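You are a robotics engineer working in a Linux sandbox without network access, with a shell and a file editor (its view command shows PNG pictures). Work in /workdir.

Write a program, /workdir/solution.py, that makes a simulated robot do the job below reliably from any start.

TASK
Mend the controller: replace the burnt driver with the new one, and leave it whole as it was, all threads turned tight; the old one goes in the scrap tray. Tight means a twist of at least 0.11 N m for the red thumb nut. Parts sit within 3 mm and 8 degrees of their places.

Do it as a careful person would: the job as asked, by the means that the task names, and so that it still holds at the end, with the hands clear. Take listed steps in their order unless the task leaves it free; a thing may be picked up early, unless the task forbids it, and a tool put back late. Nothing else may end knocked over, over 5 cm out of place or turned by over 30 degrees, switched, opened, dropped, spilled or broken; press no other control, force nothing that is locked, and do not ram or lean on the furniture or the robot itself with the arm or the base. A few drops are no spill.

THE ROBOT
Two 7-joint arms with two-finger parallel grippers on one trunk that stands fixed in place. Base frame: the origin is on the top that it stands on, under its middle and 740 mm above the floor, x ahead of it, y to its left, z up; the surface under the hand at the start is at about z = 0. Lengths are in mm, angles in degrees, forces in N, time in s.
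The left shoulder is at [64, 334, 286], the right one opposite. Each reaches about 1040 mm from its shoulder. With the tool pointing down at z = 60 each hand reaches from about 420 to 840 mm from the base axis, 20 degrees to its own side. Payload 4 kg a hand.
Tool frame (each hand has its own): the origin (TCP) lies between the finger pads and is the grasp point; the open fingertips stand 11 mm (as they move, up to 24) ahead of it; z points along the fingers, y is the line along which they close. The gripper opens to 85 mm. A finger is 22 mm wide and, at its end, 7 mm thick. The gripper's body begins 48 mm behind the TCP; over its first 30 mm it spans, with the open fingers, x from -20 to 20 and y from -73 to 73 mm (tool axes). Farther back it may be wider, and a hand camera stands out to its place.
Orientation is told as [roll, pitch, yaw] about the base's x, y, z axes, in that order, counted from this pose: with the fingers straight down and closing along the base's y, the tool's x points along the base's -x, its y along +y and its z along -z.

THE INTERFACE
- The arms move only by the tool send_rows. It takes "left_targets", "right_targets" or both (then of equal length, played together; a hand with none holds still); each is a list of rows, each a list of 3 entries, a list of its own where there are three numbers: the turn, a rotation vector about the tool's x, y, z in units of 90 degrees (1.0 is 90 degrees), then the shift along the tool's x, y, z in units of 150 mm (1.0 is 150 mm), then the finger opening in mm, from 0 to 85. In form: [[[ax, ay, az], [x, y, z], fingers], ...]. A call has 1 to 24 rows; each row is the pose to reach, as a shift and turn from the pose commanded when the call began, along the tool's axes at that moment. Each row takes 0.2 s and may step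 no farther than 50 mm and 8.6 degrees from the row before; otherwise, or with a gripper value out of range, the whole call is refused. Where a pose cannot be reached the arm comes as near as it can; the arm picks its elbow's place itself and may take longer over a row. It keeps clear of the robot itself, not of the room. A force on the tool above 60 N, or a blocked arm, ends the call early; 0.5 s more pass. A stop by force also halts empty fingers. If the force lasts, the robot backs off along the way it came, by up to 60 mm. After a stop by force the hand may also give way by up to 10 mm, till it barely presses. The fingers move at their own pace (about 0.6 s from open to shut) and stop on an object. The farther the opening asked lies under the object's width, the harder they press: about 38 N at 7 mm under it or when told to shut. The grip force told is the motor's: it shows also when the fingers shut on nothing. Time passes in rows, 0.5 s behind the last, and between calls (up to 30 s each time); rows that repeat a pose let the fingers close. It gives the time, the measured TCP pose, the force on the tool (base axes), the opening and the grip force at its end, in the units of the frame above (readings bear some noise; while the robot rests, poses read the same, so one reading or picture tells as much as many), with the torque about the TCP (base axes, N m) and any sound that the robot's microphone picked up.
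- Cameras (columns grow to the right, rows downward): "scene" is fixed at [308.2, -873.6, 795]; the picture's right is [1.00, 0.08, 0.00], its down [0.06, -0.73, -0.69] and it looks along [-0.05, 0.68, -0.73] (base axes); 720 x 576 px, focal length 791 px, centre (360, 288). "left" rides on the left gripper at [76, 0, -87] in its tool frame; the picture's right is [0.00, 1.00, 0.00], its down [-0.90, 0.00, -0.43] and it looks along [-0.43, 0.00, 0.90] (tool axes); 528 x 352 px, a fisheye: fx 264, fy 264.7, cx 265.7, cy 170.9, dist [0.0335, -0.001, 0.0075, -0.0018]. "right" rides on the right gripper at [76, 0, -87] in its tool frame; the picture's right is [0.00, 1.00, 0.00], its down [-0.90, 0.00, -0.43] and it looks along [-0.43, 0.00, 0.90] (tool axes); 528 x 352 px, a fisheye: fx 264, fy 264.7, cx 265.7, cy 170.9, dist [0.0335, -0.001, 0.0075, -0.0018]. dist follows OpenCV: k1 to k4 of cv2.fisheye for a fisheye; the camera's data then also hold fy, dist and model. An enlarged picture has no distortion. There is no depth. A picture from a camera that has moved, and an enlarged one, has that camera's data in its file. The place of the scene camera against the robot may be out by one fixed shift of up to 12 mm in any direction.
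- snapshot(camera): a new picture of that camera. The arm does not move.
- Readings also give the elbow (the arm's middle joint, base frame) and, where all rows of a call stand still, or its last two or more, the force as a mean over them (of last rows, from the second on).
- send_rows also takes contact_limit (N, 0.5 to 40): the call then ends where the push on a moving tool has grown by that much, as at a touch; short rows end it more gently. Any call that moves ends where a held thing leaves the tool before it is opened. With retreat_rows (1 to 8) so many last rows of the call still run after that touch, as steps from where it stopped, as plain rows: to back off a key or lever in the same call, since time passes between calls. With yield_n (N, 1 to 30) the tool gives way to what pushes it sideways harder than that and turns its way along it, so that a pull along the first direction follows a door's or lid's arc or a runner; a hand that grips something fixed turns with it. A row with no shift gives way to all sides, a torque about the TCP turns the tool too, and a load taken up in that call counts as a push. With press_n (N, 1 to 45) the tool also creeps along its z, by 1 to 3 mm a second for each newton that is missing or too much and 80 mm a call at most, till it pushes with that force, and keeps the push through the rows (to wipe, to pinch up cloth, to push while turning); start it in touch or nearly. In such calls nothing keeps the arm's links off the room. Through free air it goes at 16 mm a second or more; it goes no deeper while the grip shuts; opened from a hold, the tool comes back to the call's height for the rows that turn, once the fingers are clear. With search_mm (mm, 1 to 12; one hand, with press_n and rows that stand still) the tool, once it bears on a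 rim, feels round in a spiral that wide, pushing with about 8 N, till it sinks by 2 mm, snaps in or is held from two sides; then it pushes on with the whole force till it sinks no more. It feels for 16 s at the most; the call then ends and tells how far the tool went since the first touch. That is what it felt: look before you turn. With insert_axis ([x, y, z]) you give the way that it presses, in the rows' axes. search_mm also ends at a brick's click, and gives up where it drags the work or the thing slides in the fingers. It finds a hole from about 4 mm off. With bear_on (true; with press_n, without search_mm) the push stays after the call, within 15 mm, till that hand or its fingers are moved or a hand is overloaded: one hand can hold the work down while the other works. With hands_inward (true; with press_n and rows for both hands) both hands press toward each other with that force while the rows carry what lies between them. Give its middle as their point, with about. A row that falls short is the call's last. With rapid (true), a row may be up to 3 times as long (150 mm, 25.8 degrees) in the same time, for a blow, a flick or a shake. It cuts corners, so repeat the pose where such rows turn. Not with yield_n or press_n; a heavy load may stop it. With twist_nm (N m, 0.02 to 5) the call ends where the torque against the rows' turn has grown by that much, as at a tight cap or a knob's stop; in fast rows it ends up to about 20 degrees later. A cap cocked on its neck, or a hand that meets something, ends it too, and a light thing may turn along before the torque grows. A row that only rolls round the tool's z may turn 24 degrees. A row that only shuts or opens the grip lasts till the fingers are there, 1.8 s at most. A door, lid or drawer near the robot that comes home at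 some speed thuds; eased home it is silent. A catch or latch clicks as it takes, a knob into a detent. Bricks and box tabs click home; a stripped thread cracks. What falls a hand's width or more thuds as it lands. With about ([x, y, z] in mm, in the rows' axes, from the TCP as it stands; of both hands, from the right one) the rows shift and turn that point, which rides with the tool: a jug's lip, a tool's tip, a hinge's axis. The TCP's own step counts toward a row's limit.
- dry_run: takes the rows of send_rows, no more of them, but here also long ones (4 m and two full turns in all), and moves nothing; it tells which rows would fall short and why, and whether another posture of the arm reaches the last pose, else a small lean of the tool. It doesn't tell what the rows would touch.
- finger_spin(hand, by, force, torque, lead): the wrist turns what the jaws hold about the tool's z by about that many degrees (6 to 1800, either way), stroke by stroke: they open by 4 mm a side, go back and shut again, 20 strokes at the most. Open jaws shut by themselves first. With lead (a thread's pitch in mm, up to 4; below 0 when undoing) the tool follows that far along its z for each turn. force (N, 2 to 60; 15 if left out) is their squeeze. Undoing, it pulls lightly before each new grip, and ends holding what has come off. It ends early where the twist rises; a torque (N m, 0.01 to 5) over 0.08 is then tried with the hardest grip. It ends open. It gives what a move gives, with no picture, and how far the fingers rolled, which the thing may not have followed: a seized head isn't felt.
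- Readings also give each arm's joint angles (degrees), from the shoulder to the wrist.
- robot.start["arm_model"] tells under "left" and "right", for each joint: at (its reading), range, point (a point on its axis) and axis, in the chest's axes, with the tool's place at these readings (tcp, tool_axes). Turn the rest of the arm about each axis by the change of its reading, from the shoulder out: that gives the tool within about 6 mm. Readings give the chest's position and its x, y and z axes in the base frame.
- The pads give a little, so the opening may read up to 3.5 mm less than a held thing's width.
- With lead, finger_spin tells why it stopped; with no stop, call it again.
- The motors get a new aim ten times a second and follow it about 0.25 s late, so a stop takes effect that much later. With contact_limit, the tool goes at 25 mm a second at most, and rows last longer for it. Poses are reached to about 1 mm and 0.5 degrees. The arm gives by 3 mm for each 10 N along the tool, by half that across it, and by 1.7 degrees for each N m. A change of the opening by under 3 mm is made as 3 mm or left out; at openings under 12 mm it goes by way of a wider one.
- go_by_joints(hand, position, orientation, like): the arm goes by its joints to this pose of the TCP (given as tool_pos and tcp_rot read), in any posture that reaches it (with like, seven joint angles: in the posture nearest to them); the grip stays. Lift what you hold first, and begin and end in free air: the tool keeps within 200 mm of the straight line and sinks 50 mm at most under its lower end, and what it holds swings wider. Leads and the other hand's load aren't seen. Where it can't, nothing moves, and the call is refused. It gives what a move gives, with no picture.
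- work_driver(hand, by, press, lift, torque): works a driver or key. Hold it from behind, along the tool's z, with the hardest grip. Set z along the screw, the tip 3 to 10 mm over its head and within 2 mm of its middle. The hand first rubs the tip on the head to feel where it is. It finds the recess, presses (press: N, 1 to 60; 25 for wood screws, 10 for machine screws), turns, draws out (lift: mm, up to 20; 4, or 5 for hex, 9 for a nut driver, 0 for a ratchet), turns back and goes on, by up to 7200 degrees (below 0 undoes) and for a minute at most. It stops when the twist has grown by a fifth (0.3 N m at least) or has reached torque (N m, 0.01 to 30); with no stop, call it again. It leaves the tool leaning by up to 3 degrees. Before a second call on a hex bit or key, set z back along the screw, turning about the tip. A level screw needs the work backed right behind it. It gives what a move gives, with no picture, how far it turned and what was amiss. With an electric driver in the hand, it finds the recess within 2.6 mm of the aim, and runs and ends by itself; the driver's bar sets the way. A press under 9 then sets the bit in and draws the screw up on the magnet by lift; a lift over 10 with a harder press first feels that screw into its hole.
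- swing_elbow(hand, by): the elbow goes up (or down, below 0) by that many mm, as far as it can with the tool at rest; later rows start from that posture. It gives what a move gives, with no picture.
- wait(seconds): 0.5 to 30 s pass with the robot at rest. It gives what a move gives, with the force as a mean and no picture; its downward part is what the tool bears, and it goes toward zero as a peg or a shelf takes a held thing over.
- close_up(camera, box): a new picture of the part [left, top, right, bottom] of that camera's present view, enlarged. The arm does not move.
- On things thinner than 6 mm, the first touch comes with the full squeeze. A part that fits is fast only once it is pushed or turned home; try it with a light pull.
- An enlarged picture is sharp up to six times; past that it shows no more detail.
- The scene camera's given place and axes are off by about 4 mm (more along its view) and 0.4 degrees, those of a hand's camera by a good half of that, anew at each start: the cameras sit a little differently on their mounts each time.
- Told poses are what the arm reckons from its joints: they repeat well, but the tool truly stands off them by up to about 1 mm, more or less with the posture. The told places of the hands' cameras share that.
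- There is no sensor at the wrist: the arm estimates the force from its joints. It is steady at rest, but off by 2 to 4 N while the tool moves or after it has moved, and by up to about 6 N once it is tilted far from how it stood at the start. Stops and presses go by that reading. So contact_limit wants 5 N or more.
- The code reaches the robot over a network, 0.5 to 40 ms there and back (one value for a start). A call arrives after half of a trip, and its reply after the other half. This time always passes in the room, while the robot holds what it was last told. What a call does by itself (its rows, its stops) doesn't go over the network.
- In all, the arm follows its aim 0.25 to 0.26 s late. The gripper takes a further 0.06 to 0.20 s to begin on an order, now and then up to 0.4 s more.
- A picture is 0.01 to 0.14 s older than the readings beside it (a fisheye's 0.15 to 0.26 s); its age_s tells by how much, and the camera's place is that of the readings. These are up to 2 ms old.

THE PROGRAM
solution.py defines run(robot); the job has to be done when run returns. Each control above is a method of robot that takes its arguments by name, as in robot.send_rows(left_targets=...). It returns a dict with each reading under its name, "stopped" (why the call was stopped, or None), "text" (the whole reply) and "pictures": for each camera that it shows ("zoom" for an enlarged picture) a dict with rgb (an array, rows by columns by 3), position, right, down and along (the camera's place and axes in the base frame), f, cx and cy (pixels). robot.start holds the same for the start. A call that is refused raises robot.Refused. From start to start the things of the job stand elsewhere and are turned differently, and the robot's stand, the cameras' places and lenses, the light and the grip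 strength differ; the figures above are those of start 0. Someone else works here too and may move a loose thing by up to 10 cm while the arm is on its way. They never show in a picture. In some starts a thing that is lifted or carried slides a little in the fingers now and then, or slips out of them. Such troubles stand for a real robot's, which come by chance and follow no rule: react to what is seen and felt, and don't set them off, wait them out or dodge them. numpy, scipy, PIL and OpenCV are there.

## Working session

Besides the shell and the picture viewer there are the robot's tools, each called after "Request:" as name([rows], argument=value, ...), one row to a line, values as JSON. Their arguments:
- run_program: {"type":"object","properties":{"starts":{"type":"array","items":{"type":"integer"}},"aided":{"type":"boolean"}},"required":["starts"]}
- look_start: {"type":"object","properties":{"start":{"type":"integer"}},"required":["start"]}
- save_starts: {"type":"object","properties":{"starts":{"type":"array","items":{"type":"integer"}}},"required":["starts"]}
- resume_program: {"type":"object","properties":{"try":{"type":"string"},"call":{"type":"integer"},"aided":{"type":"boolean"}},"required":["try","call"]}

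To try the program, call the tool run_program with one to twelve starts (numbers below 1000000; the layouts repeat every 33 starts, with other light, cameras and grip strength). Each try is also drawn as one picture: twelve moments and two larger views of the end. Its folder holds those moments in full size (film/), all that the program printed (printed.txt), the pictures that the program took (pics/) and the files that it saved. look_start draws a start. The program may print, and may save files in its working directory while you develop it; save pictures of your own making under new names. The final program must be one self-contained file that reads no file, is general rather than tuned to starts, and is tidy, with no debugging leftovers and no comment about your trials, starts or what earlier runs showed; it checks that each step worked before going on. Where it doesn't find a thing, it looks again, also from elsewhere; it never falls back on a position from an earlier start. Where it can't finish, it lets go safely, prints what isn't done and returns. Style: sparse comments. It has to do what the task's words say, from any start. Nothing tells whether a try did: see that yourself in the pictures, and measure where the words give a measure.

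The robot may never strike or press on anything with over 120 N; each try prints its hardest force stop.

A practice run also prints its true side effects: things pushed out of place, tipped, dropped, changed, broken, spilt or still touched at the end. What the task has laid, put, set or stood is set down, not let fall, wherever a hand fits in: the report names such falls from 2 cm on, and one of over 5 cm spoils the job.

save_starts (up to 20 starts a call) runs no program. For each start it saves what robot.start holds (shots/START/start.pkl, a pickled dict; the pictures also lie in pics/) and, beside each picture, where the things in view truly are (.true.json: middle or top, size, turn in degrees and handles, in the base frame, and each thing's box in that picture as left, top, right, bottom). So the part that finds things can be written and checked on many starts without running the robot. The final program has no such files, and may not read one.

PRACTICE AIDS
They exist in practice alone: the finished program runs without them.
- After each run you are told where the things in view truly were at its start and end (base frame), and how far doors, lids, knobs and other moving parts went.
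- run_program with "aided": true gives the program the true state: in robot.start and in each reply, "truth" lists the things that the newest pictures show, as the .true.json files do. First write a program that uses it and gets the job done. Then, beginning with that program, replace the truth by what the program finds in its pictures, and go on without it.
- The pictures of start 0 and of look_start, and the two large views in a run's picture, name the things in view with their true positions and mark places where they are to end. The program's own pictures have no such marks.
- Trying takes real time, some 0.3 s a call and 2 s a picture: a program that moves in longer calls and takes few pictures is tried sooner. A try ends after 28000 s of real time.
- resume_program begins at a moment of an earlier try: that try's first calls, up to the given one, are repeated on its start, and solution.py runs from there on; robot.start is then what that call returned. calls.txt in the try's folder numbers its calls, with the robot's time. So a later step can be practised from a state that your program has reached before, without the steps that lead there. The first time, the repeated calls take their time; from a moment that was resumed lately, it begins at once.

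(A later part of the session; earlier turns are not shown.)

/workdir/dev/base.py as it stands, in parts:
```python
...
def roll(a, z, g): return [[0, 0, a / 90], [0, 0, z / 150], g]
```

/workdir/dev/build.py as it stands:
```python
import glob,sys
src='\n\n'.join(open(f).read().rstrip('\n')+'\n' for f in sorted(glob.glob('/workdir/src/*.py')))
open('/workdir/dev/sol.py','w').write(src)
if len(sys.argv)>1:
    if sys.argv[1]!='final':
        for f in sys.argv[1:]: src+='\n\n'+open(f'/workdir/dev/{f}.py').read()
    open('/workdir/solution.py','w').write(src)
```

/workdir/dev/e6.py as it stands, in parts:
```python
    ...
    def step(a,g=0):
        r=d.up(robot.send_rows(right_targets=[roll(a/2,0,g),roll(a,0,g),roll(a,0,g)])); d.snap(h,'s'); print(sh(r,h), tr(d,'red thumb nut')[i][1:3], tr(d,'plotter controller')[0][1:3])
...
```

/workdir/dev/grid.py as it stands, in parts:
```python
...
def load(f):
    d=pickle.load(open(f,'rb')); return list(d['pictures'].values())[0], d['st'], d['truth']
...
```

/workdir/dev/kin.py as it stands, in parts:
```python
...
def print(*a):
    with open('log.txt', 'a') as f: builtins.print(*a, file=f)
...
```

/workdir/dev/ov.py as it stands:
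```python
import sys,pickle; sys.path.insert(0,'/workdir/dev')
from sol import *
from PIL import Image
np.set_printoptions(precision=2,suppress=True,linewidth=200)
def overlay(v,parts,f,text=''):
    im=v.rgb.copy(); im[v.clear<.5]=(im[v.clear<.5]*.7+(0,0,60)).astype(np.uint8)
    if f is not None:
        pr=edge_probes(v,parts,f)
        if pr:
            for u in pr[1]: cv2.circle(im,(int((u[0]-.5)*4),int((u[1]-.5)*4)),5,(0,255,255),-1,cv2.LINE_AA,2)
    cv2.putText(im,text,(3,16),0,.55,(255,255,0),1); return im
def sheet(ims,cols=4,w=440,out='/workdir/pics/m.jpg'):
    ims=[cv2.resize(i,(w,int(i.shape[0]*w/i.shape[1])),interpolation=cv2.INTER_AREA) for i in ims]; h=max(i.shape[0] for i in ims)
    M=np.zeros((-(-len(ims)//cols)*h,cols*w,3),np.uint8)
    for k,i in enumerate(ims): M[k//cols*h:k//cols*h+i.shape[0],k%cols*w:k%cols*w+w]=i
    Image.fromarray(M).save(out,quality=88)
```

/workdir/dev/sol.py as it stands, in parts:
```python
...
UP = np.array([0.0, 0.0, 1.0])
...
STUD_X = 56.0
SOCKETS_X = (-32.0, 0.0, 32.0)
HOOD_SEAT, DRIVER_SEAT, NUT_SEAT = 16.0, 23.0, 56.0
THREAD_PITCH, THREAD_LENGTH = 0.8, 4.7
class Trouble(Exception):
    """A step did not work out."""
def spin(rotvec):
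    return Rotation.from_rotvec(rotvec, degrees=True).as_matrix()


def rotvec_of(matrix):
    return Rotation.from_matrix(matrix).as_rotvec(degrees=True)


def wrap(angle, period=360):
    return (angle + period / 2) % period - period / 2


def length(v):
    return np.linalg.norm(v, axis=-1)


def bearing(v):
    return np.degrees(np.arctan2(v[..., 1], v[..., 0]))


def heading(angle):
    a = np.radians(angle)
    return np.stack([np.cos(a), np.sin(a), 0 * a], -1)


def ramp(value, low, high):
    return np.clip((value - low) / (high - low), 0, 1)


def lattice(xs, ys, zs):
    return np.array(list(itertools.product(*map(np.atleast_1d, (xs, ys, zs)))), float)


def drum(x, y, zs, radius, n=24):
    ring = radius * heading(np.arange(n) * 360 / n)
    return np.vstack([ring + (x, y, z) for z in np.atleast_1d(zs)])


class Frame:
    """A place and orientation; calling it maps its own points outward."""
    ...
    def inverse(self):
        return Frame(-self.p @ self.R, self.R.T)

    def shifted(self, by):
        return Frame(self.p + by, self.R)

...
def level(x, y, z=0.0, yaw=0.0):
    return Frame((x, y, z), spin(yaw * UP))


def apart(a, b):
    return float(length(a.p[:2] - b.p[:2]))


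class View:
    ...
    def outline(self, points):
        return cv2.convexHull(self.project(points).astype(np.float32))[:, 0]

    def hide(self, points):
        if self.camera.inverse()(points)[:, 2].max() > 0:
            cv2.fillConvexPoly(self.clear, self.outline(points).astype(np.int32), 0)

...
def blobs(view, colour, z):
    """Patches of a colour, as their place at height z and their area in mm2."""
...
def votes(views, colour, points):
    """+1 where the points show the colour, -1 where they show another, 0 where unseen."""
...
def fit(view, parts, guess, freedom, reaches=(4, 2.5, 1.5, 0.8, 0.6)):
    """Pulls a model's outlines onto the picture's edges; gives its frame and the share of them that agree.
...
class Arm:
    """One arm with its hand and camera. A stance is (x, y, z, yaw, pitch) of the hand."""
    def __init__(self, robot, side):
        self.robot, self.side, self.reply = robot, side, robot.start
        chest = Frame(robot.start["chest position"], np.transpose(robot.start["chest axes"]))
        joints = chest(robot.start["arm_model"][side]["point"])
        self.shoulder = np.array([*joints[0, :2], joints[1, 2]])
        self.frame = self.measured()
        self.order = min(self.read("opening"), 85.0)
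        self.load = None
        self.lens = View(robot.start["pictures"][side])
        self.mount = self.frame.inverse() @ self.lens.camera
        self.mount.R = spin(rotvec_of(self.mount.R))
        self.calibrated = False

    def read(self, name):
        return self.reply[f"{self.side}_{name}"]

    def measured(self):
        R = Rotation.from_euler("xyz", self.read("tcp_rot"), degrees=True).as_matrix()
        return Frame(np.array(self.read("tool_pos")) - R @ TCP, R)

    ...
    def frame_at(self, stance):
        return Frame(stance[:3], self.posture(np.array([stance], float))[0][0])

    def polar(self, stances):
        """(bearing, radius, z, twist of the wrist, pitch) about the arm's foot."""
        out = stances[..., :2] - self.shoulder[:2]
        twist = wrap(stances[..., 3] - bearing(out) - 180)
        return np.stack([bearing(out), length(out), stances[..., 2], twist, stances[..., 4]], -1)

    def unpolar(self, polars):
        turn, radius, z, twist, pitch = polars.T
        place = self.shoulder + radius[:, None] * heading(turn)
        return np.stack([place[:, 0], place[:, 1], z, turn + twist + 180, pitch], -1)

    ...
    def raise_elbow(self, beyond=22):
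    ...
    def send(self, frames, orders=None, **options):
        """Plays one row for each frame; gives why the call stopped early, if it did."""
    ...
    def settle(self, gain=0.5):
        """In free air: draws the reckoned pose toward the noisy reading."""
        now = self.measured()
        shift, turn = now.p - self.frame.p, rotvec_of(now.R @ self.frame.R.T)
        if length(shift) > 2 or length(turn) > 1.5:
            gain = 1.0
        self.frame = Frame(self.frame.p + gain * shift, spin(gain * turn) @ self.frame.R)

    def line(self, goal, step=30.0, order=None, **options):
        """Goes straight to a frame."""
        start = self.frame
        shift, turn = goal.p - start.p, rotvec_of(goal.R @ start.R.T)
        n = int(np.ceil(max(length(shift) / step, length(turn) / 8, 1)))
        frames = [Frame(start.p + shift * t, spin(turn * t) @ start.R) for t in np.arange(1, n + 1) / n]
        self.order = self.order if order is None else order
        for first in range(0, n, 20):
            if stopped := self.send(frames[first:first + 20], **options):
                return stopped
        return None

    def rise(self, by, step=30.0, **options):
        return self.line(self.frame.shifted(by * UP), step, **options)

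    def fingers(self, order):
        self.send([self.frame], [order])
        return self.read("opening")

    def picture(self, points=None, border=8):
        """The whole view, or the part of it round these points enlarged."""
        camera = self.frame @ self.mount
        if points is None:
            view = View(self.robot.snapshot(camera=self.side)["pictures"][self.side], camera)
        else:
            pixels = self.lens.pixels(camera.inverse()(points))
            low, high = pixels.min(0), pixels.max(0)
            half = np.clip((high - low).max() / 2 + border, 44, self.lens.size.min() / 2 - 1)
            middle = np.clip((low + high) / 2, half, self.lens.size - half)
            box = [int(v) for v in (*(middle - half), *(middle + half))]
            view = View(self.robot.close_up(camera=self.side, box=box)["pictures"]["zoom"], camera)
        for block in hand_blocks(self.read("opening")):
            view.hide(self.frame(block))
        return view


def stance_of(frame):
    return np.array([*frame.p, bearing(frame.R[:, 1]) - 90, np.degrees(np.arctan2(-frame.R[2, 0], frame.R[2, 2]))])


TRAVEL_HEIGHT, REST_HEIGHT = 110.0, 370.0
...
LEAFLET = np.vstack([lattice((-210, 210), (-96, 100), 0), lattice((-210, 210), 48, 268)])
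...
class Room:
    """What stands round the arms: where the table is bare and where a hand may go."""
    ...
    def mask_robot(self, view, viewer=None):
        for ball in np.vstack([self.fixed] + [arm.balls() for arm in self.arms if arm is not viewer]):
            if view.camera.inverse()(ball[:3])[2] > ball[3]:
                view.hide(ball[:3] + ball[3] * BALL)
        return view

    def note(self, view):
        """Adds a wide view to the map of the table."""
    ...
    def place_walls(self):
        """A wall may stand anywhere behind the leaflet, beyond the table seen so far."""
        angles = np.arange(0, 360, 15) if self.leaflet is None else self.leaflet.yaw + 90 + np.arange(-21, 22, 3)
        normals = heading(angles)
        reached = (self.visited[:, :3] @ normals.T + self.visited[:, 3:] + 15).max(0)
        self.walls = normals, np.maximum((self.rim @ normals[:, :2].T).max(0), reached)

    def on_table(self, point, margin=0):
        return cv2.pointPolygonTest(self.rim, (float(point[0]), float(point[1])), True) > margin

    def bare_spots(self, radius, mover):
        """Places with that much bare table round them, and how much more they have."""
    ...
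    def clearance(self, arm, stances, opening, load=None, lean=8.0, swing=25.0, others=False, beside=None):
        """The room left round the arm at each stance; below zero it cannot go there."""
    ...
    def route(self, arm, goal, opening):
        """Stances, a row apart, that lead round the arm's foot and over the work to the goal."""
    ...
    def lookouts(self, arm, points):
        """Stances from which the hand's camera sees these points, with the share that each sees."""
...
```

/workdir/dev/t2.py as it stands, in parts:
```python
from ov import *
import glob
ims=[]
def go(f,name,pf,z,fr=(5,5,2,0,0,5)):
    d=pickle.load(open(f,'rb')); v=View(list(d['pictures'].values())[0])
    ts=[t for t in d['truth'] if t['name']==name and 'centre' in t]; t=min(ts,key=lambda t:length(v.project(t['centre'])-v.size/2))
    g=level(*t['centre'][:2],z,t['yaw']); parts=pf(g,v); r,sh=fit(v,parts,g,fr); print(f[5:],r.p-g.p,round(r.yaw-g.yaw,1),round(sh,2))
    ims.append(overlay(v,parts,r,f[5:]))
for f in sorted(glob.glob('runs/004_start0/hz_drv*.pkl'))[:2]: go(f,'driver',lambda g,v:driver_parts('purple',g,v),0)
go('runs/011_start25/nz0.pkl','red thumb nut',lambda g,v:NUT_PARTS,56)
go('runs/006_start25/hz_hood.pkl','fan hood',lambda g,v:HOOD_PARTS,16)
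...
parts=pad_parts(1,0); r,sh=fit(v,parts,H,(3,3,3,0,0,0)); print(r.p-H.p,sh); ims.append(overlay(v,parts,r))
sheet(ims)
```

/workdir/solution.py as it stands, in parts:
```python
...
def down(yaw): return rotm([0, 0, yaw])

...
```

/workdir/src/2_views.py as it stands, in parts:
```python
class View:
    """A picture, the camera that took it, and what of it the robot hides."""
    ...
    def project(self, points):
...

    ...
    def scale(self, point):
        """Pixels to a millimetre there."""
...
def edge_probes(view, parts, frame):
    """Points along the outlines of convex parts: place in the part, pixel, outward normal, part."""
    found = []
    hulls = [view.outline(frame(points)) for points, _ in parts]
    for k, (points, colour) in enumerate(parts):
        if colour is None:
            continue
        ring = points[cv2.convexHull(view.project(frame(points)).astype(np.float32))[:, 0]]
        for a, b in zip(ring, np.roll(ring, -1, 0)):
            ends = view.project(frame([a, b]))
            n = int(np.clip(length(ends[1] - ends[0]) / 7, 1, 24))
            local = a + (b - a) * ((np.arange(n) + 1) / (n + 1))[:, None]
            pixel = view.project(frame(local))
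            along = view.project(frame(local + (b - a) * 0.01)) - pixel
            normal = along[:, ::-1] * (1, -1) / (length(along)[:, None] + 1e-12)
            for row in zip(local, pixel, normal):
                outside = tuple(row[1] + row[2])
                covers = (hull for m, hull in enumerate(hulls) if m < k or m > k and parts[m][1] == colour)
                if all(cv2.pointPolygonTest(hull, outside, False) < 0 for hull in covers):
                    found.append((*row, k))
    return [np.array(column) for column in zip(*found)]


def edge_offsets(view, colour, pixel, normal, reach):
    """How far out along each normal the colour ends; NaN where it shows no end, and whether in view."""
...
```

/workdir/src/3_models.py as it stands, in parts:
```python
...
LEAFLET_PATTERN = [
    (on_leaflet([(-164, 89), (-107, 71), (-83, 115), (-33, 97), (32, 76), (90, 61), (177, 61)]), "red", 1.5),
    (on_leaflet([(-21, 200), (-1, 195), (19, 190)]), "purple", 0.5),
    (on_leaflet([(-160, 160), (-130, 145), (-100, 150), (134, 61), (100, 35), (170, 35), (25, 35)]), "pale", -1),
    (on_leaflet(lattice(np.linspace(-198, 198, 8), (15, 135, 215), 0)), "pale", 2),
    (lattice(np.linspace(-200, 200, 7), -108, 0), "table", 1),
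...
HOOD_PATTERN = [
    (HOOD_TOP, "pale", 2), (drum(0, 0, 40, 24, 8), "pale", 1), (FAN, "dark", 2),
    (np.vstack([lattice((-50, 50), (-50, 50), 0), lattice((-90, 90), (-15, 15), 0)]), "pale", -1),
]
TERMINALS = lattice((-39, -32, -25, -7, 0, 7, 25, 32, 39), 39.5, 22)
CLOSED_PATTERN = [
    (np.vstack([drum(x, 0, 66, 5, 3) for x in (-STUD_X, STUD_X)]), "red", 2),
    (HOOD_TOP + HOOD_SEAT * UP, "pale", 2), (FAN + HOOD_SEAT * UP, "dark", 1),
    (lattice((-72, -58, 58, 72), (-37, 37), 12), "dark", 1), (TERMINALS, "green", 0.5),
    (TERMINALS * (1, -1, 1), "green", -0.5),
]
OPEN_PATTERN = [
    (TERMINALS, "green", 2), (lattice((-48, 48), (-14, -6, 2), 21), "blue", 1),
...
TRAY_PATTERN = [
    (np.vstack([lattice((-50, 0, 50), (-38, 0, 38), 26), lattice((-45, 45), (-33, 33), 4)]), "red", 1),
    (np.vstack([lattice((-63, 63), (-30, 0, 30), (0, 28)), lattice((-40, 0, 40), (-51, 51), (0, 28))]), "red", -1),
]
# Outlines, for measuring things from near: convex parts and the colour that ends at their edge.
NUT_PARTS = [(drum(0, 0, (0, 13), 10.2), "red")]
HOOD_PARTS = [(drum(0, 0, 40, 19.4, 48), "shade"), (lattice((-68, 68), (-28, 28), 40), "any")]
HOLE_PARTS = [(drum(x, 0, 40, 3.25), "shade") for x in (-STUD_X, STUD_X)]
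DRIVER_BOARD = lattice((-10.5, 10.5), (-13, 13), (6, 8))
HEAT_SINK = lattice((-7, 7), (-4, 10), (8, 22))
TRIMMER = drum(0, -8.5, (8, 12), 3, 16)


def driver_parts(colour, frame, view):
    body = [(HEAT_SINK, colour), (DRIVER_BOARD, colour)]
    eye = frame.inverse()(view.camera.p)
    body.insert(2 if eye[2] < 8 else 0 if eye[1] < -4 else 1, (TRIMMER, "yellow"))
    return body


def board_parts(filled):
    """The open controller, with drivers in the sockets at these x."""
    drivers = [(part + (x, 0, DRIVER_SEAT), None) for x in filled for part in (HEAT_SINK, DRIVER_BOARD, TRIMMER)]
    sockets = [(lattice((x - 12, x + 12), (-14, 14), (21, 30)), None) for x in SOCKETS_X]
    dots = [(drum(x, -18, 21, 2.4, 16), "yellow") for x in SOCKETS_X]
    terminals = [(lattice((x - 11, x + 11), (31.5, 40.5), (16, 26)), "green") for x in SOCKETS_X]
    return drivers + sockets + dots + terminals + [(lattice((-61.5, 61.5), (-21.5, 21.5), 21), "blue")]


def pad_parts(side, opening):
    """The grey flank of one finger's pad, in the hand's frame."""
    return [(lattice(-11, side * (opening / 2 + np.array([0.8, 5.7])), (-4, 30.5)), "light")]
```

View /workdir/pics/m.jpg

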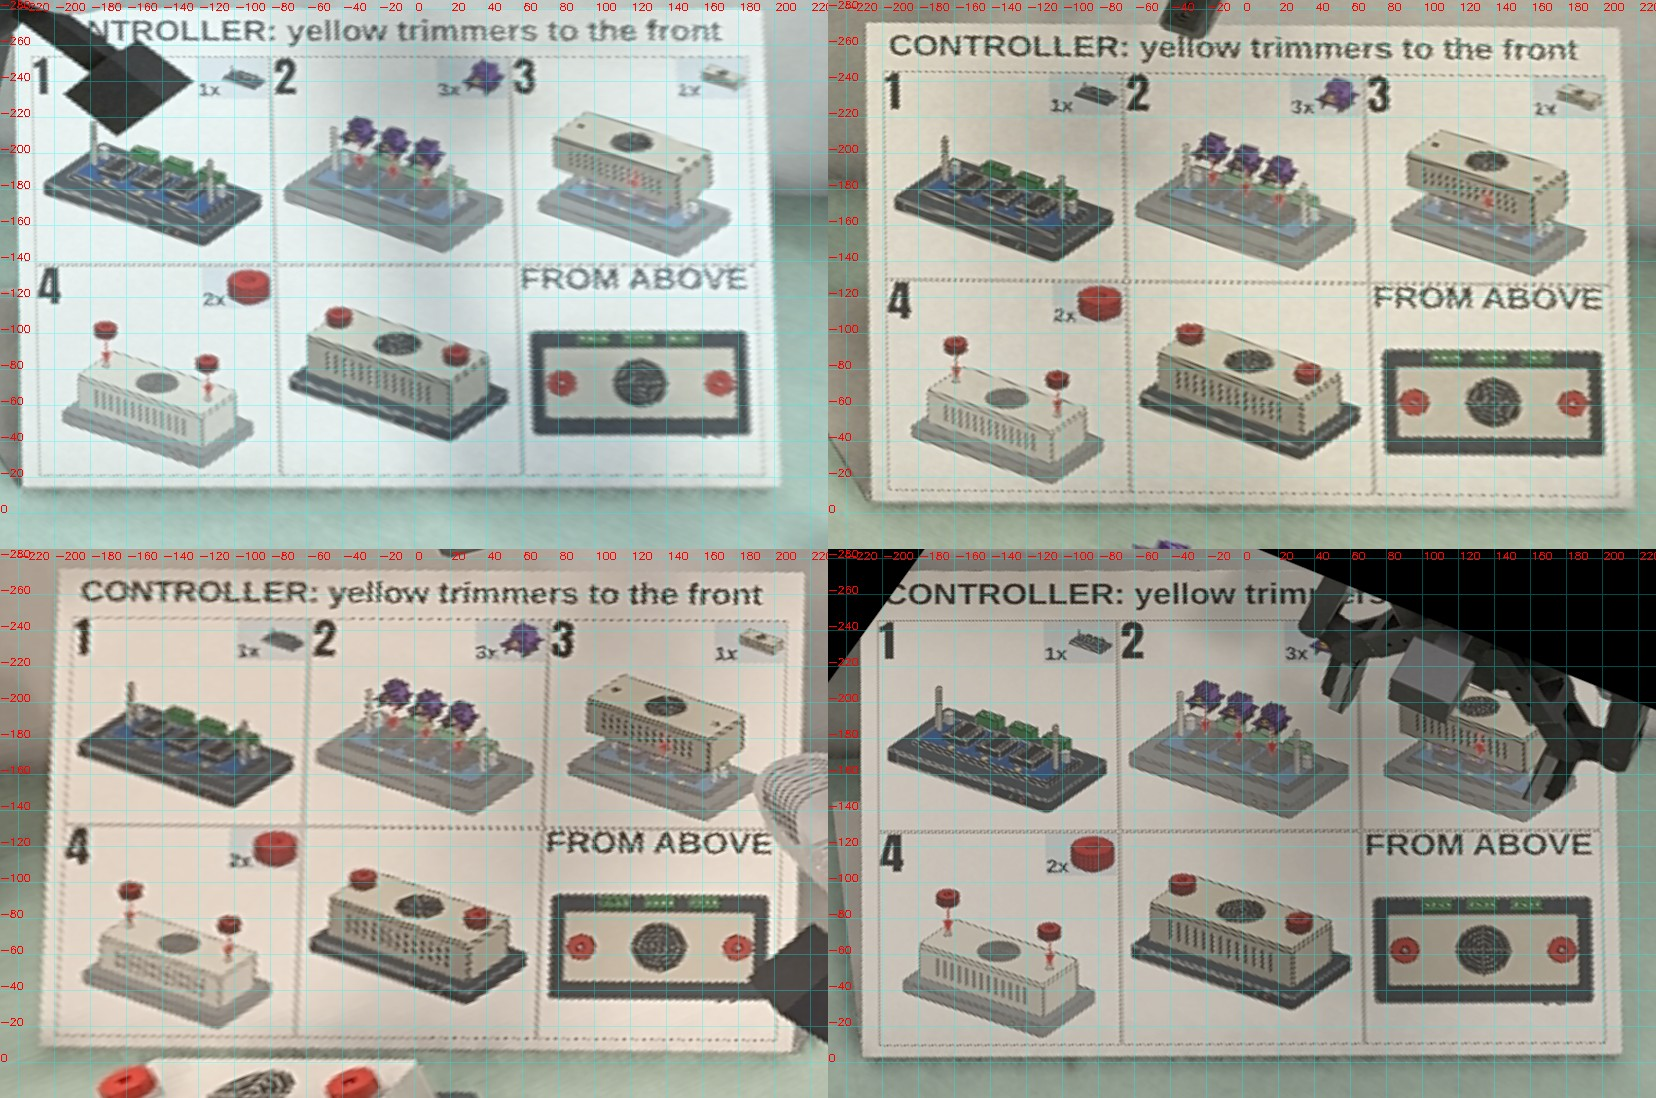

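```bash
cd /workdir && rm pics/m.jpg; sed -i 's/ring = points\[cv2.convexHull(view.project(frame(points)).astype(np.float32))\[:, 0\]\]/ring = points[cv2.convexHull(view.project(frame(points)).astype(np.float32), returnPoints=False)[:, 0]]/' src/2_views.py && python3 dev/build.py && python3 dev/t2.py
```

```text
004_start0/hz_drv.pkl [2.28 1.19 2.95] 0.3 0.77
004_start0/hz_drv2.pkl [ 1.23  1.18 -0.43] 0.2 0.73
011_start25/nz0.pkl [-1.02 -0.91 -2.09] 1.0 0.97
006_start25/hz_hood.pkl [-3.12 -1.68  2.46] 0.6 0.9
006_start25/hz_open1.pkl [ 0.55 -2.23  1.36] 0.0 0.7
006_start25/hz_open2.pkl [-1.29  0.81  0.91] 0.4 0.85
009_start25/a4.pkl [-1.32  0.4   1.32] 0.2 0.6
[-1.47 -1.61  3.99] 0.7076923076923077
```

View /workdir/pics/m.jpg

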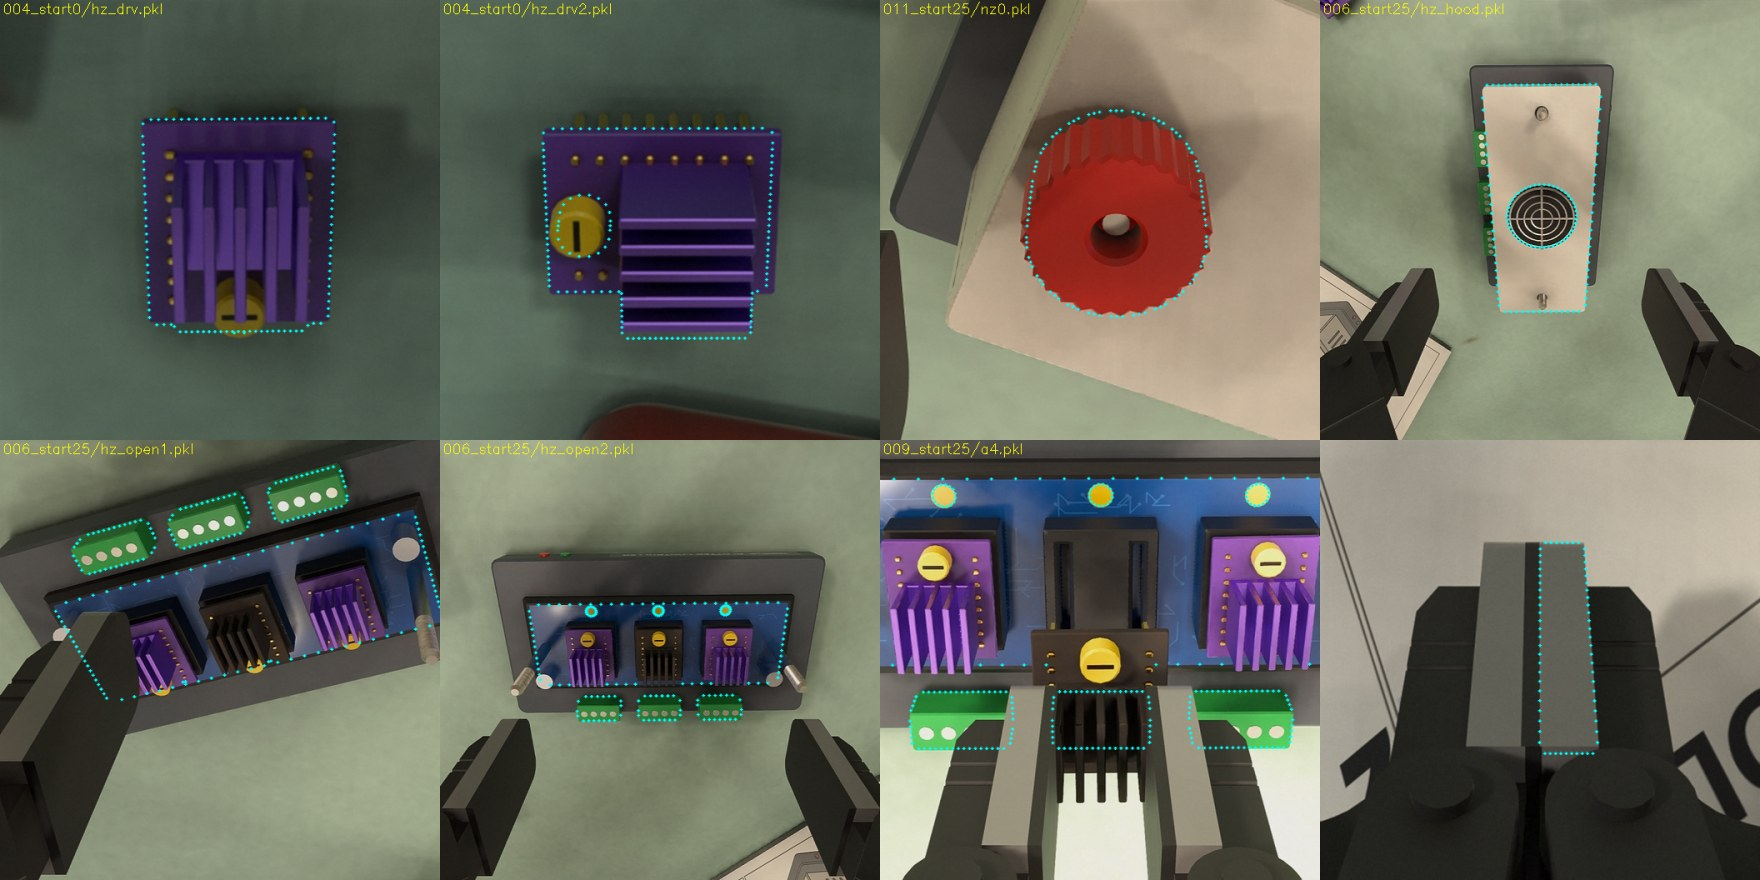

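```bash
cd /workdir && cat >> dev/ov.py <<'E'
def bundle(data,pf,x0,sig,fr,reaches=(2,1.2,.8,.6,.5,.4,.4),names=None):
    """data: list of (view,frame[,extra]); pf(x,frame,view,*extra)->parts with fixed topology"""
    x=np.array(x0,float); sig=np.array(sig,float); F=[d[1] for d in data]; fr=np.array(fr,float); mv=np.zeros((len(F),6)); n=len(x)
    for reach in reaches:
        rows=[];rhs=[]
        for i,d in enumerate(data):
            v=d[0]; f=F[i]; parts=pf(x,f,v,*d[2:]); sc=v.scale(f.p); local,pix,nor,idx=edge_probes(v,parts,f)
            dparts=[pf(x+.01*e,f,v,*d[2:]) for e in np.eye(n)]
            for k in set(idx):
                o=idx==k; off,seen=edge_offsets(v,parts[k][1],pix[o],nor[o],max(reach*sc,2)); g=seen&np.isfinite(off)
                if not g.any(): continue
                L=local[o][g]; w=f(L); u=pix[o][g]; nn=nor[o][g]
                S=np.stack([((v.project(w+.01*e)-u)*nn).sum(1)*100 for e in np.eye(3)],1)
                P=parts[k][0]; ri=cv2.convexHull(v.project(f(P)).astype(np.float32),returnPoints=False)[:,0]; rj=np.roll(ri,-1)
                A=P[ri];B=P[rj]; t=np.clip(((L[:,None]-A)*(B-A)).sum(-1)/(((B-A)**2).sum(-1)+1e-9),0,1); e=length(A+t[...,None]*(B-A)-L[:,None]).argmin(1); t=t[np.arange(len(L)),e][:,None]
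                J=np.zeros((len(L),n+6*len(F)))
                for m in range(n):
                    D=(dparts[m][k][0]-P)*100; J[:,m]=(((D[ri[e]]*(1-t)+D[rj[e]]*t)@f.R.T)*S).sum(1)*sig[m]
                J[:,n+6*i:n+6*i+6]=np.hstack([S,np.radians(np.cross(w-f.p,S))])*fr
                rows.append(J/sc); rhs.append(off[g]/sc)
        J=np.vstack(rows); r=np.concatenate(rhs); st=np.zeros(J.shape[1]); prior=np.r_[(x-x0)/np.maximum(sig,1e-9),mv.ravel()]
        for wd in (1,.6,.4,.3):
            W=1/(1+((r-J@st)/(wd*reach))**2)**2/.25**2; st=np.linalg.solve((J.T*W)@J+np.eye(len(st)),(J.T*W)@r-prior)
        x+=st[:n]*sig; s=st[n:].reshape(-1,6); mv+=s
        F=[Frame(f.p+(c*fr)[:3],spin((c*fr)[3:])@f.R) for f,c in zip(F,s)]
    res=np.abs(r-J@st); sd=np.sqrt(np.diag(np.linalg.inv((J.T*W)@J+np.eye(len(st)))))[:n]*sig
    print(' '.join(f'{a}={b:.2f}({c:.2f})' for a,b,c in zip(names.split(),x,sd)),'| med res %.3f p80 %.3f'%(np.median(res),np.percentile(res,80)))
    return x,F
E
cat > dev/t3.py <<'E'
from ov import *
import glob
ims=[]
def ld(f,name,z,dx=0):
    d=pickle.load(open(f,'rb')); v=View(list(d['pictures'].values())[0])
    ts=[t for t in d['truth'] if t['name']==name and 'centre' in t]; t=min(ts,key=lambda t:length(v.project(t['centre'])-v.size/2))
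    return v,level(*t['centre'][:2],z,t['yaw'])@level(dx,0)
def show(data,pf,x,F,k): 
    for i in k: ims.append(overlay(data[i][0],pf(x,F[i],*data[i][:1],*data[i][2:]),F[i]))
data=[ld(f,'red thumb nut',56) for f in glob.glob('runs/011_*/nz*.pkl')+glob.glob('runs/011_*/midz*.pkl')]
pf=lambda x,f,v:[(drum(0,0,(x[1],x[2]),x[0]),'red')]
x,F=bundle(data,pf,[10.2,2,13],[.2,3,0],(5,5,1.5,0,0,0),(4,2,1,.8,.6),'r z0 z1'); show(data,pf,x,F,[0])
def pf(x,f,v):
    body=[(lattice((-x[0],x[0]),(x[1],x[2]),(x[3],x[4])),'purple'),(lattice((-x[5],x[5]),(-x[6],x[6]),(x[7],x[3])),'purple')]
    eye=f.inverse()(v.camera.p); body.insert(0 if eye[1]<-4 else 1,(drum(0,x[8],(x[3],x[9]),x[10],16),'yellow')); return body
data=[ld(f,'driver',0) for f in sorted(glob.glob('runs/004_start0/hz_drv*.pkl'))]+[ld(f'runs/{f}.pkl','plotter controller',23,dx) for f,dx in (('009_start25/a4',32),('009_start25/a4',-32),('006_start25/hz_open1',32),('006_start25/hz_open2',-32))]
data=[(v,fit(v,driver_parts('purple',g,v),g,(5,5,.5,0,0,5))[0]) for v,g in data]
x,F=bundle(data,pf,[7,-4,10,8,22,10.5,13,6,-8.5,12,3],[1,1,1,1,0,.3,.3,1,1,2,1],(5,5,1.5,0,0,5),names='sx sy0 sy1 pz1 top px py pz0 ty tz tr'); show(data,pf,x,F,[0,1])
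data=[]
for f in glob.glob('runs/011_*/f*.pkl'):
    d=pickle.load(open(f,'rb')); c=d['pictures']['zoom']; cam=Frame((-75.8,0,106.3),np.array([[0,1,0],[.903,0,.43],[.43,0,-.903]]).T); v=View(c,cam)
    for s in (1,-1):
        r,sh=max((fit(v,pad_parts(s,0),level(a,b),(3,3,1,0,0,0),(2.5,1.5,1)) for a in(-2,0,2) for b in(-2,0,2)),key=lambda r:r[1])
        if sh>.7: data.append((v,r,s))
print(len(data))
pf=lambda x,f,v,s:[(lattice(-11,s*np.array([.8,x[0]]),(-4,x[1])),'light')]
x,F=bundle(data,pf,[5.7,30.5],[1,2],(1.5,1.5,1.5,0,0,.5),names='w L'); show(data,pf,x,F,[0])
P=np.array([f.p for f in F]); print(P.mean(0),P.std(0))
sheet(ims)
E
python3 dev/t3.py
```

```text
r=10.54(0.05) z0=4.10(0.15) z1=13.00(0.00) | med res 0.112 p80 0.224
sx=7.21(0.06) sy0=-4.52(0.09) sy1=9.58(0.10) pz1=9.48(0.16) top=22.00(0.00) px=10.76(0.05) py=13.32(0.07) pz0=8.32(0.16) ty=-9.58(0.07) tz=14.04(0.20) tr=2.96(0.05) | med res 0.043 p80 0.125
31
w=5.79(0.02) L=31.04(0.23) | med res 0.035 p80 0.091
[1.02 0.29 0.28] [1.48 1.35 1.41]
```

View /workdir/pics/m.jpg

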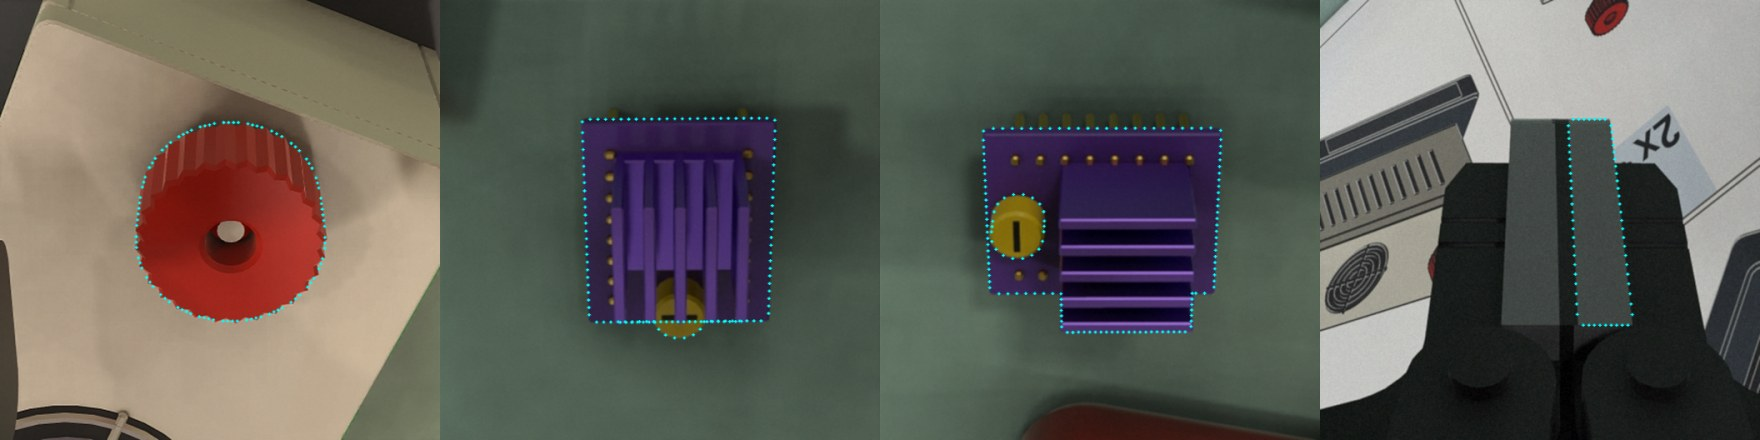

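```bash
cd /workdir && python3 - <<'E'
p='/workdir/src/3_models.py'; s=open(p).read()
s=s.replace('drum(0, 0, (0, 13), 10.2)','drum(0, 0, (4, 13), 10.45)')
s=s.replace('(-13, 13), (6, 8))','(-13, 13), (8.4, 9.8))').replace('(-4, 10), (8, 22))','(-4.45, 9.45), (9.8, 22))').replace('drum(0, -8.5, (8, 12), 3, 16)','drum(0, -9.35, (9.8, 14.2), 2.9, 16)')
a=s.index('def driver_parts'); b=s.index('def board_parts')
s=s[:a]+'''def driver_parts(colour, eye):
    parts = [(HEAT_SINK, colour), (DRIVER_BOARD, colour)]
    parts.insert(2 if eye[2] < 10 else 0 if eye[1] < -4 else 1, (TRIMMER, "yellow"))
    return parts


'''+s[b:]
s=s.replace('np.array([0.8, 5.7])), (-4, 30.5))','np.array([0.8, 5.8])), (-4, 31))')
s+='''

class Thing:
    """Something on the table: where it was last seen, how to find it and how to hold it."""

    pattern = colour = None
    period = 360
    handle, grip_yaws, opening, squeeze = (0, 0, 0), (0, 180), 85, 0
    balls = np.zeros((0, 4))

    def __init__(self, name, size):
        self.name, self.size = name, np.array(size, float)
        self.frame = self.held = None

    def box(self, margin=0.0):
        x, y, z = self.size / (2, 2, 1) + margin
        return lattice((-x, x), (-y, y), (-margin, z))

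    def parts(self, eye):
        return []


class Tray(Thing):
    pattern, period = TRAY_PATTERN, 180

    def __init__(self):
        super().__init__("scrap tray", (110, 85, 28))


class Controller(Thing):
    def __init__(self):
        super().__init__("controller", (156, 84, 66))
        self.pattern, self.filled = CLOSED_PATTERN, list(SOCKETS_X)

    def parts(self, eye):
        if self.pattern is OPEN_PATTERN:
            return board_parts(self.filled)
        return [(points + HOOD_SEAT * UP, colour) for points, colour in HOOD_PARTS]


class Hood(Thing):
    pattern, period = HOOD_PATTERN, 180
    handle, opening, squeeze = (0, 0, 22), 78, 50
    balls = np.array([(x, 0, 0, 37) for x in (-48, 0, 48)], float)

    def __init__(self):
        super().__init__("hood", (136, 56, 40))

    def parts(self, eye):
        return HOLE_PARTS + HOOD_PARTS


class Nut(Thing):
    colour, period = "red", 0
    handle, grip_yaws, opening, squeeze = (0, 0, 6.5), range(0, 360, 15), 36, 16

    def __init__(self, stud_x):
        super().__init__("thumb nut", (21, 21, 13))
        self.stud_x = stud_x

    def parts(self, eye):
        return NUT_PARTS


class Driver(Thing):
    handle, opening, squeeze = (0, 2.5, 19), 28, 8

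    def __init__(self, name, colour):
        super().__init__(name, (21, 26, 22))
        self.colour = colour

    def parts(self, eye):
        return driver_parts(self.colour, eye)
'''
s=s.replace('''OPEN_PATTERN = [''','''HOODED_PATTERN = CLOSED_PATTERN[1:]
OPEN_PATTERN = [''')
s=s.replace('''    (lattice((-72, -58, 58, 72), (-37, 37), 12), "dark", 1), (TERMINALS, "green", 0.5),
    (TERMINALS * (1, -1, 1), "green", -0.5),
''','''    (lattice((-72, -58, 58, 72), (-37, 37), 12), "dark", 1),
''')
open(p,'w').write(s)
E
cat > src/6_sight.py <<'E'
class Sight:
    """Finds things: roughly from afar, and exactly from near with a hand's camera."""

    def __init__(self, robot):
        self.robot = robot
        self.arms = [Arm(robot, "left"), Arm(robot, "right")]
        self.controller, self.hood, self.tray = Controller(), Hood(), Tray()
        self.nuts = [Nut(-STUD_X), Nut(STUD_X)]
        self.spare, self.burnt = Driver("new driver", "purple"), Driver("burnt driver", "dark")
        self.things = [self.controller, self.hood, self.tray, self.spare, self.burnt, *self.nuts]
        self.room = Room(self.arms, self.things)
        self.scene_shift = np.zeros(3)

    def scene_view(self):
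        view = View(self.robot.snapshot(camera="scene")["pictures"]["scene"])
        view.camera = view.camera.shifted(self.scene_shift)
        self.room.note(self.room.mask_robot(view))
        return view

    def hand_view(self, arm):
        view = self.room.mask_robot(arm.picture(), arm)
        if arm.load:
            view.hide((arm.frame @ arm.load.held)(arm.load.box(4)))
        self.room.note(view)
        return view

    def calibrate(self, arm):
        """Places a hand's camera by where it sees the finger pads."""
        opening = arm.fingers(22)
        pads = [pad_parts(side, opening) for side in (-1, 1)]
        view = arm.picture(arm.frame(np.vstack([parts[0][0] for parts in pads])), border=14)
        view.clear[:] = 1
        fits = [[fit(view, parts, arm.frame @ Frame(start), (3, 3, 1.5, 0, 0, 0), (2.5, 1.2, 0.6, 0.4))
                 for start in lattice((-3, 0, 3), (-3, 0, 3), 0)] for parts in pads]
        frames, shares = zip(*(max(tries, key=lambda result: result[1]) for tries in fits))
        shifts = arm.frame.inverse()([frame.p for frame in frames])
        if min(shares) > 0.85 and length(shifts[0] - shifts[1]) < 2.5:
            arm.mount, arm.calibrated = arm.mount.shifted(-shifts.mean(0)), True

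    def lookalikes(self, thing, view):
        """Outlines of what else has the thing's colour."""
        bodies = [] if self.room.leaflet is None else [self.room.leaflet(LEAFLET * (0.96, 0.9, 1) + 20 * UP)]
        for other in self.things:
            alike = other.colour == thing.colour or other is (self.tray if thing.colour == "red" else self.controller)
            if alike and other is not thing and other.frame is not None and other.held is None:
                if other is not self.controller:
                    bodies.append(other.frame(other.box(2)))
                elif other.pattern is OPEN_PATTERN:
                    bodies += [other.frame(thing.box(3) + (x, 0, DRIVER_SEAT)) for x in other.filled]
        return [view.outline(body) for body in bodies]

    def spot(self, thing, views, span):
        """The thing's rough frame within span of its last place, or None."""
        last = thing.frame or level(150, 0)
        if thing.pattern:
            turn = thing.period / 2 if span > 40 else 16
            found, score = match(views, thing.pattern, last.p, span, last.yaw + np.arange(-turn, turn + 1, 8))
            if thing.pattern is not OPEN_PATTERN:
                found = level(*found.p, last.yaw + wrap(found.yaw - last.yaw, 180))
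            return found if score > 0.5 else None
        places = []
        for view in views:
            others = self.lookalikes(thing, view)
            for place, area in blobs(view, thing.colour, last.p[2] + 0.62 * thing.size[2]):
                pixel = tuple(view.project(place))
                if 130 < area < 900 and all(cv2.pointPolygonTest(hull, pixel, False) < 0 for hull in others):
                    if length(place[:2] - last.p[:2]) < span and self.room.on_table(place):
                        places.append(level(*place[:2], last.p[2], last.yaw))
            if places:
                return min(places, key=lambda frame: apart(frame, last))
        return None

    def measure(self, thing, arm, doubt=15):
        """Measures a thing that stands near its last place; tells whether it does."""
        view = arm.picture(thing.frame(thing.box() * (1, 1, 0.9) + np.sign(thing.box()) * (doubt, doubt, 0)))
        if arm.load:
            view.hide((arm.frame @ arm.load.held)(arm.load.box(2)))
        guesses = [thing.frame]
        if rough := self.spot(thing, [view], 40):
            turns = range(0, 360, 20) if isinstance(thing, Driver) else [0]
            guesses += [rough @ level(0, 0, 0, turn) for turn in turns]
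        best, best_share = None, 0.55
        for guess in guesses:
            frame, share = fit(view, thing.parts(guess.inverse()(view.camera.p)), guess, (5, 5, 0.05, 0, 0, 10))
            if share > best_share:
                best, best_share = frame, share
            if share > 0.93:
                break
        if best is not None:
            thing.frame = level(*best.p[:2], thing.frame.p[2], best.yaw if thing.period else thing.frame.yaw)
        return best is not None

    def measure_held(self, arm):
        """Measures how the load sits in the fingers; tells whether that could be seen."""
        thing = arm.load
        guess = arm.frame @ thing.held
        view = arm.picture(guess(thing.box(6)))
        freedom = np.kron(np.eye(2), arm.frame.R) * (3, 0.5, 2, 0.5, 3, 1)
        frame, share = fit(view, thing.parts(guess.inverse()(view.camera.p)), guess, freedom, (6, 4, 2.5, 1.5, 0.8, 0.6))
        if share > 0.55:
            thing.held = arm.frame.inverse() @ frame
        return share > 0.55
E
cat > src/7_hands.py <<'E'
HOVER = 36.0


def place_of(frame):
    return np.array([*frame.p, frame.yaw])


def holding_stances(places, grips):
    """The hand's stances for grips (stances in a thing's frame) on it at places (x, y, z, yaw)."""
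    places, grips = np.atleast_2d(places), np.atleast_2d(grips)
    out = grips[:, :1] * heading(places[:, 3]) + grips[:, 1:2] * heading(places[:, 3] + 90) + grips[:, 2:3] * UP
    return np.column_stack([places[:, :3] + out, places[:, 3] + grips[:, 3], 0 * places[:, 3] + grips[:, 4]])


def turned_places(points, step=15):
    return np.array([(*point, yaw) for point in np.atleast_2d(points) for yaw in range(0, 360, step)])


class Hands(Sight):
    """Moves the arms about, picks things up and sets them down."""

    def travel(self, arm, goal, order=None):
        goal = np.array(goal, float)
        order = arm.order if order is None else order
        opening = max(order, arm.read("opening"))
        for _ in range(4):
            target = arm.frame_at(goal)
            if apart(arm.frame, target) < 12 and length(rotvec_of(target.R @ arm.frame.R.T)) < 12:
                stopped = arm.line(target, order=order)
            else:
                stopped = self.follow(arm, self.room.route(arm, goal, opening), order)
            self.check_hold(arm)
            arm.raise_elbow(10 if stopped else 22)
            arm.settle(0.3)
            if length(arm.frame.p - target.p) < 3 and length(rotvec_of(target.R @ arm.frame.R.T)) < 2:
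                return
        raise Trouble(f"the {arm.side} arm does not get there")

    def follow(self, arm, path, order):
        """Plays a route in pieces, so that the elbow can be raised between them."""
        turning = np.cumsum(np.abs(np.diff(arm.polar(np.vstack([arm.stance, path]))[:, [0, 3]], axis=0)).max(1))
        pieces = int(max(np.ceil(turning[-1] / 70), np.ceil(len(path) / 24)))
        for k, piece in enumerate(np.array_split(path, pieces)):
            if k:
                arm.raise_elbow()
            frames = arm.spaced([arm.frame_at(stance) for stance in piece])
            for first in range(0, len(frames), 24):
                part = frames[first:first + 24]
                high = np.maximum.accumulate([frame.p[2] > TRAVEL_HEIGHT - 5 for frame in part])
                if stopped := arm.send(part, [order if clear else arm.order for clear in high]):
                    return stopped
            arm.settle(0.3)
        return None

    def rest(self, arm):
        """Puts an arm where it is out of the other one's way."""
        worker = next(other for other in self.arms if other is not arm)
        work = [thing.frame.p[:2] for thing in self.things if thing.frame is not None] + [worker.frame.p[:2]]
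        lanes = np.vstack([np.linspace(worker.shoulder[:2], point, 8) for point in work])
        now = arm.polar(arm.stance)
        polars = np.array([now] + [(turn, radius, REST_HEIGHT, np.clip(now[3], -140, 140), 0)
                                   for turn in range(-150, 151, 10) for radius in (260, 350, 440)])
        stances = arm.unpolar(polars)
        away = length(stances[:, None, :2] - lanes).min(1)
        room = self.room.clearance(arm, stances, 85, others=True)
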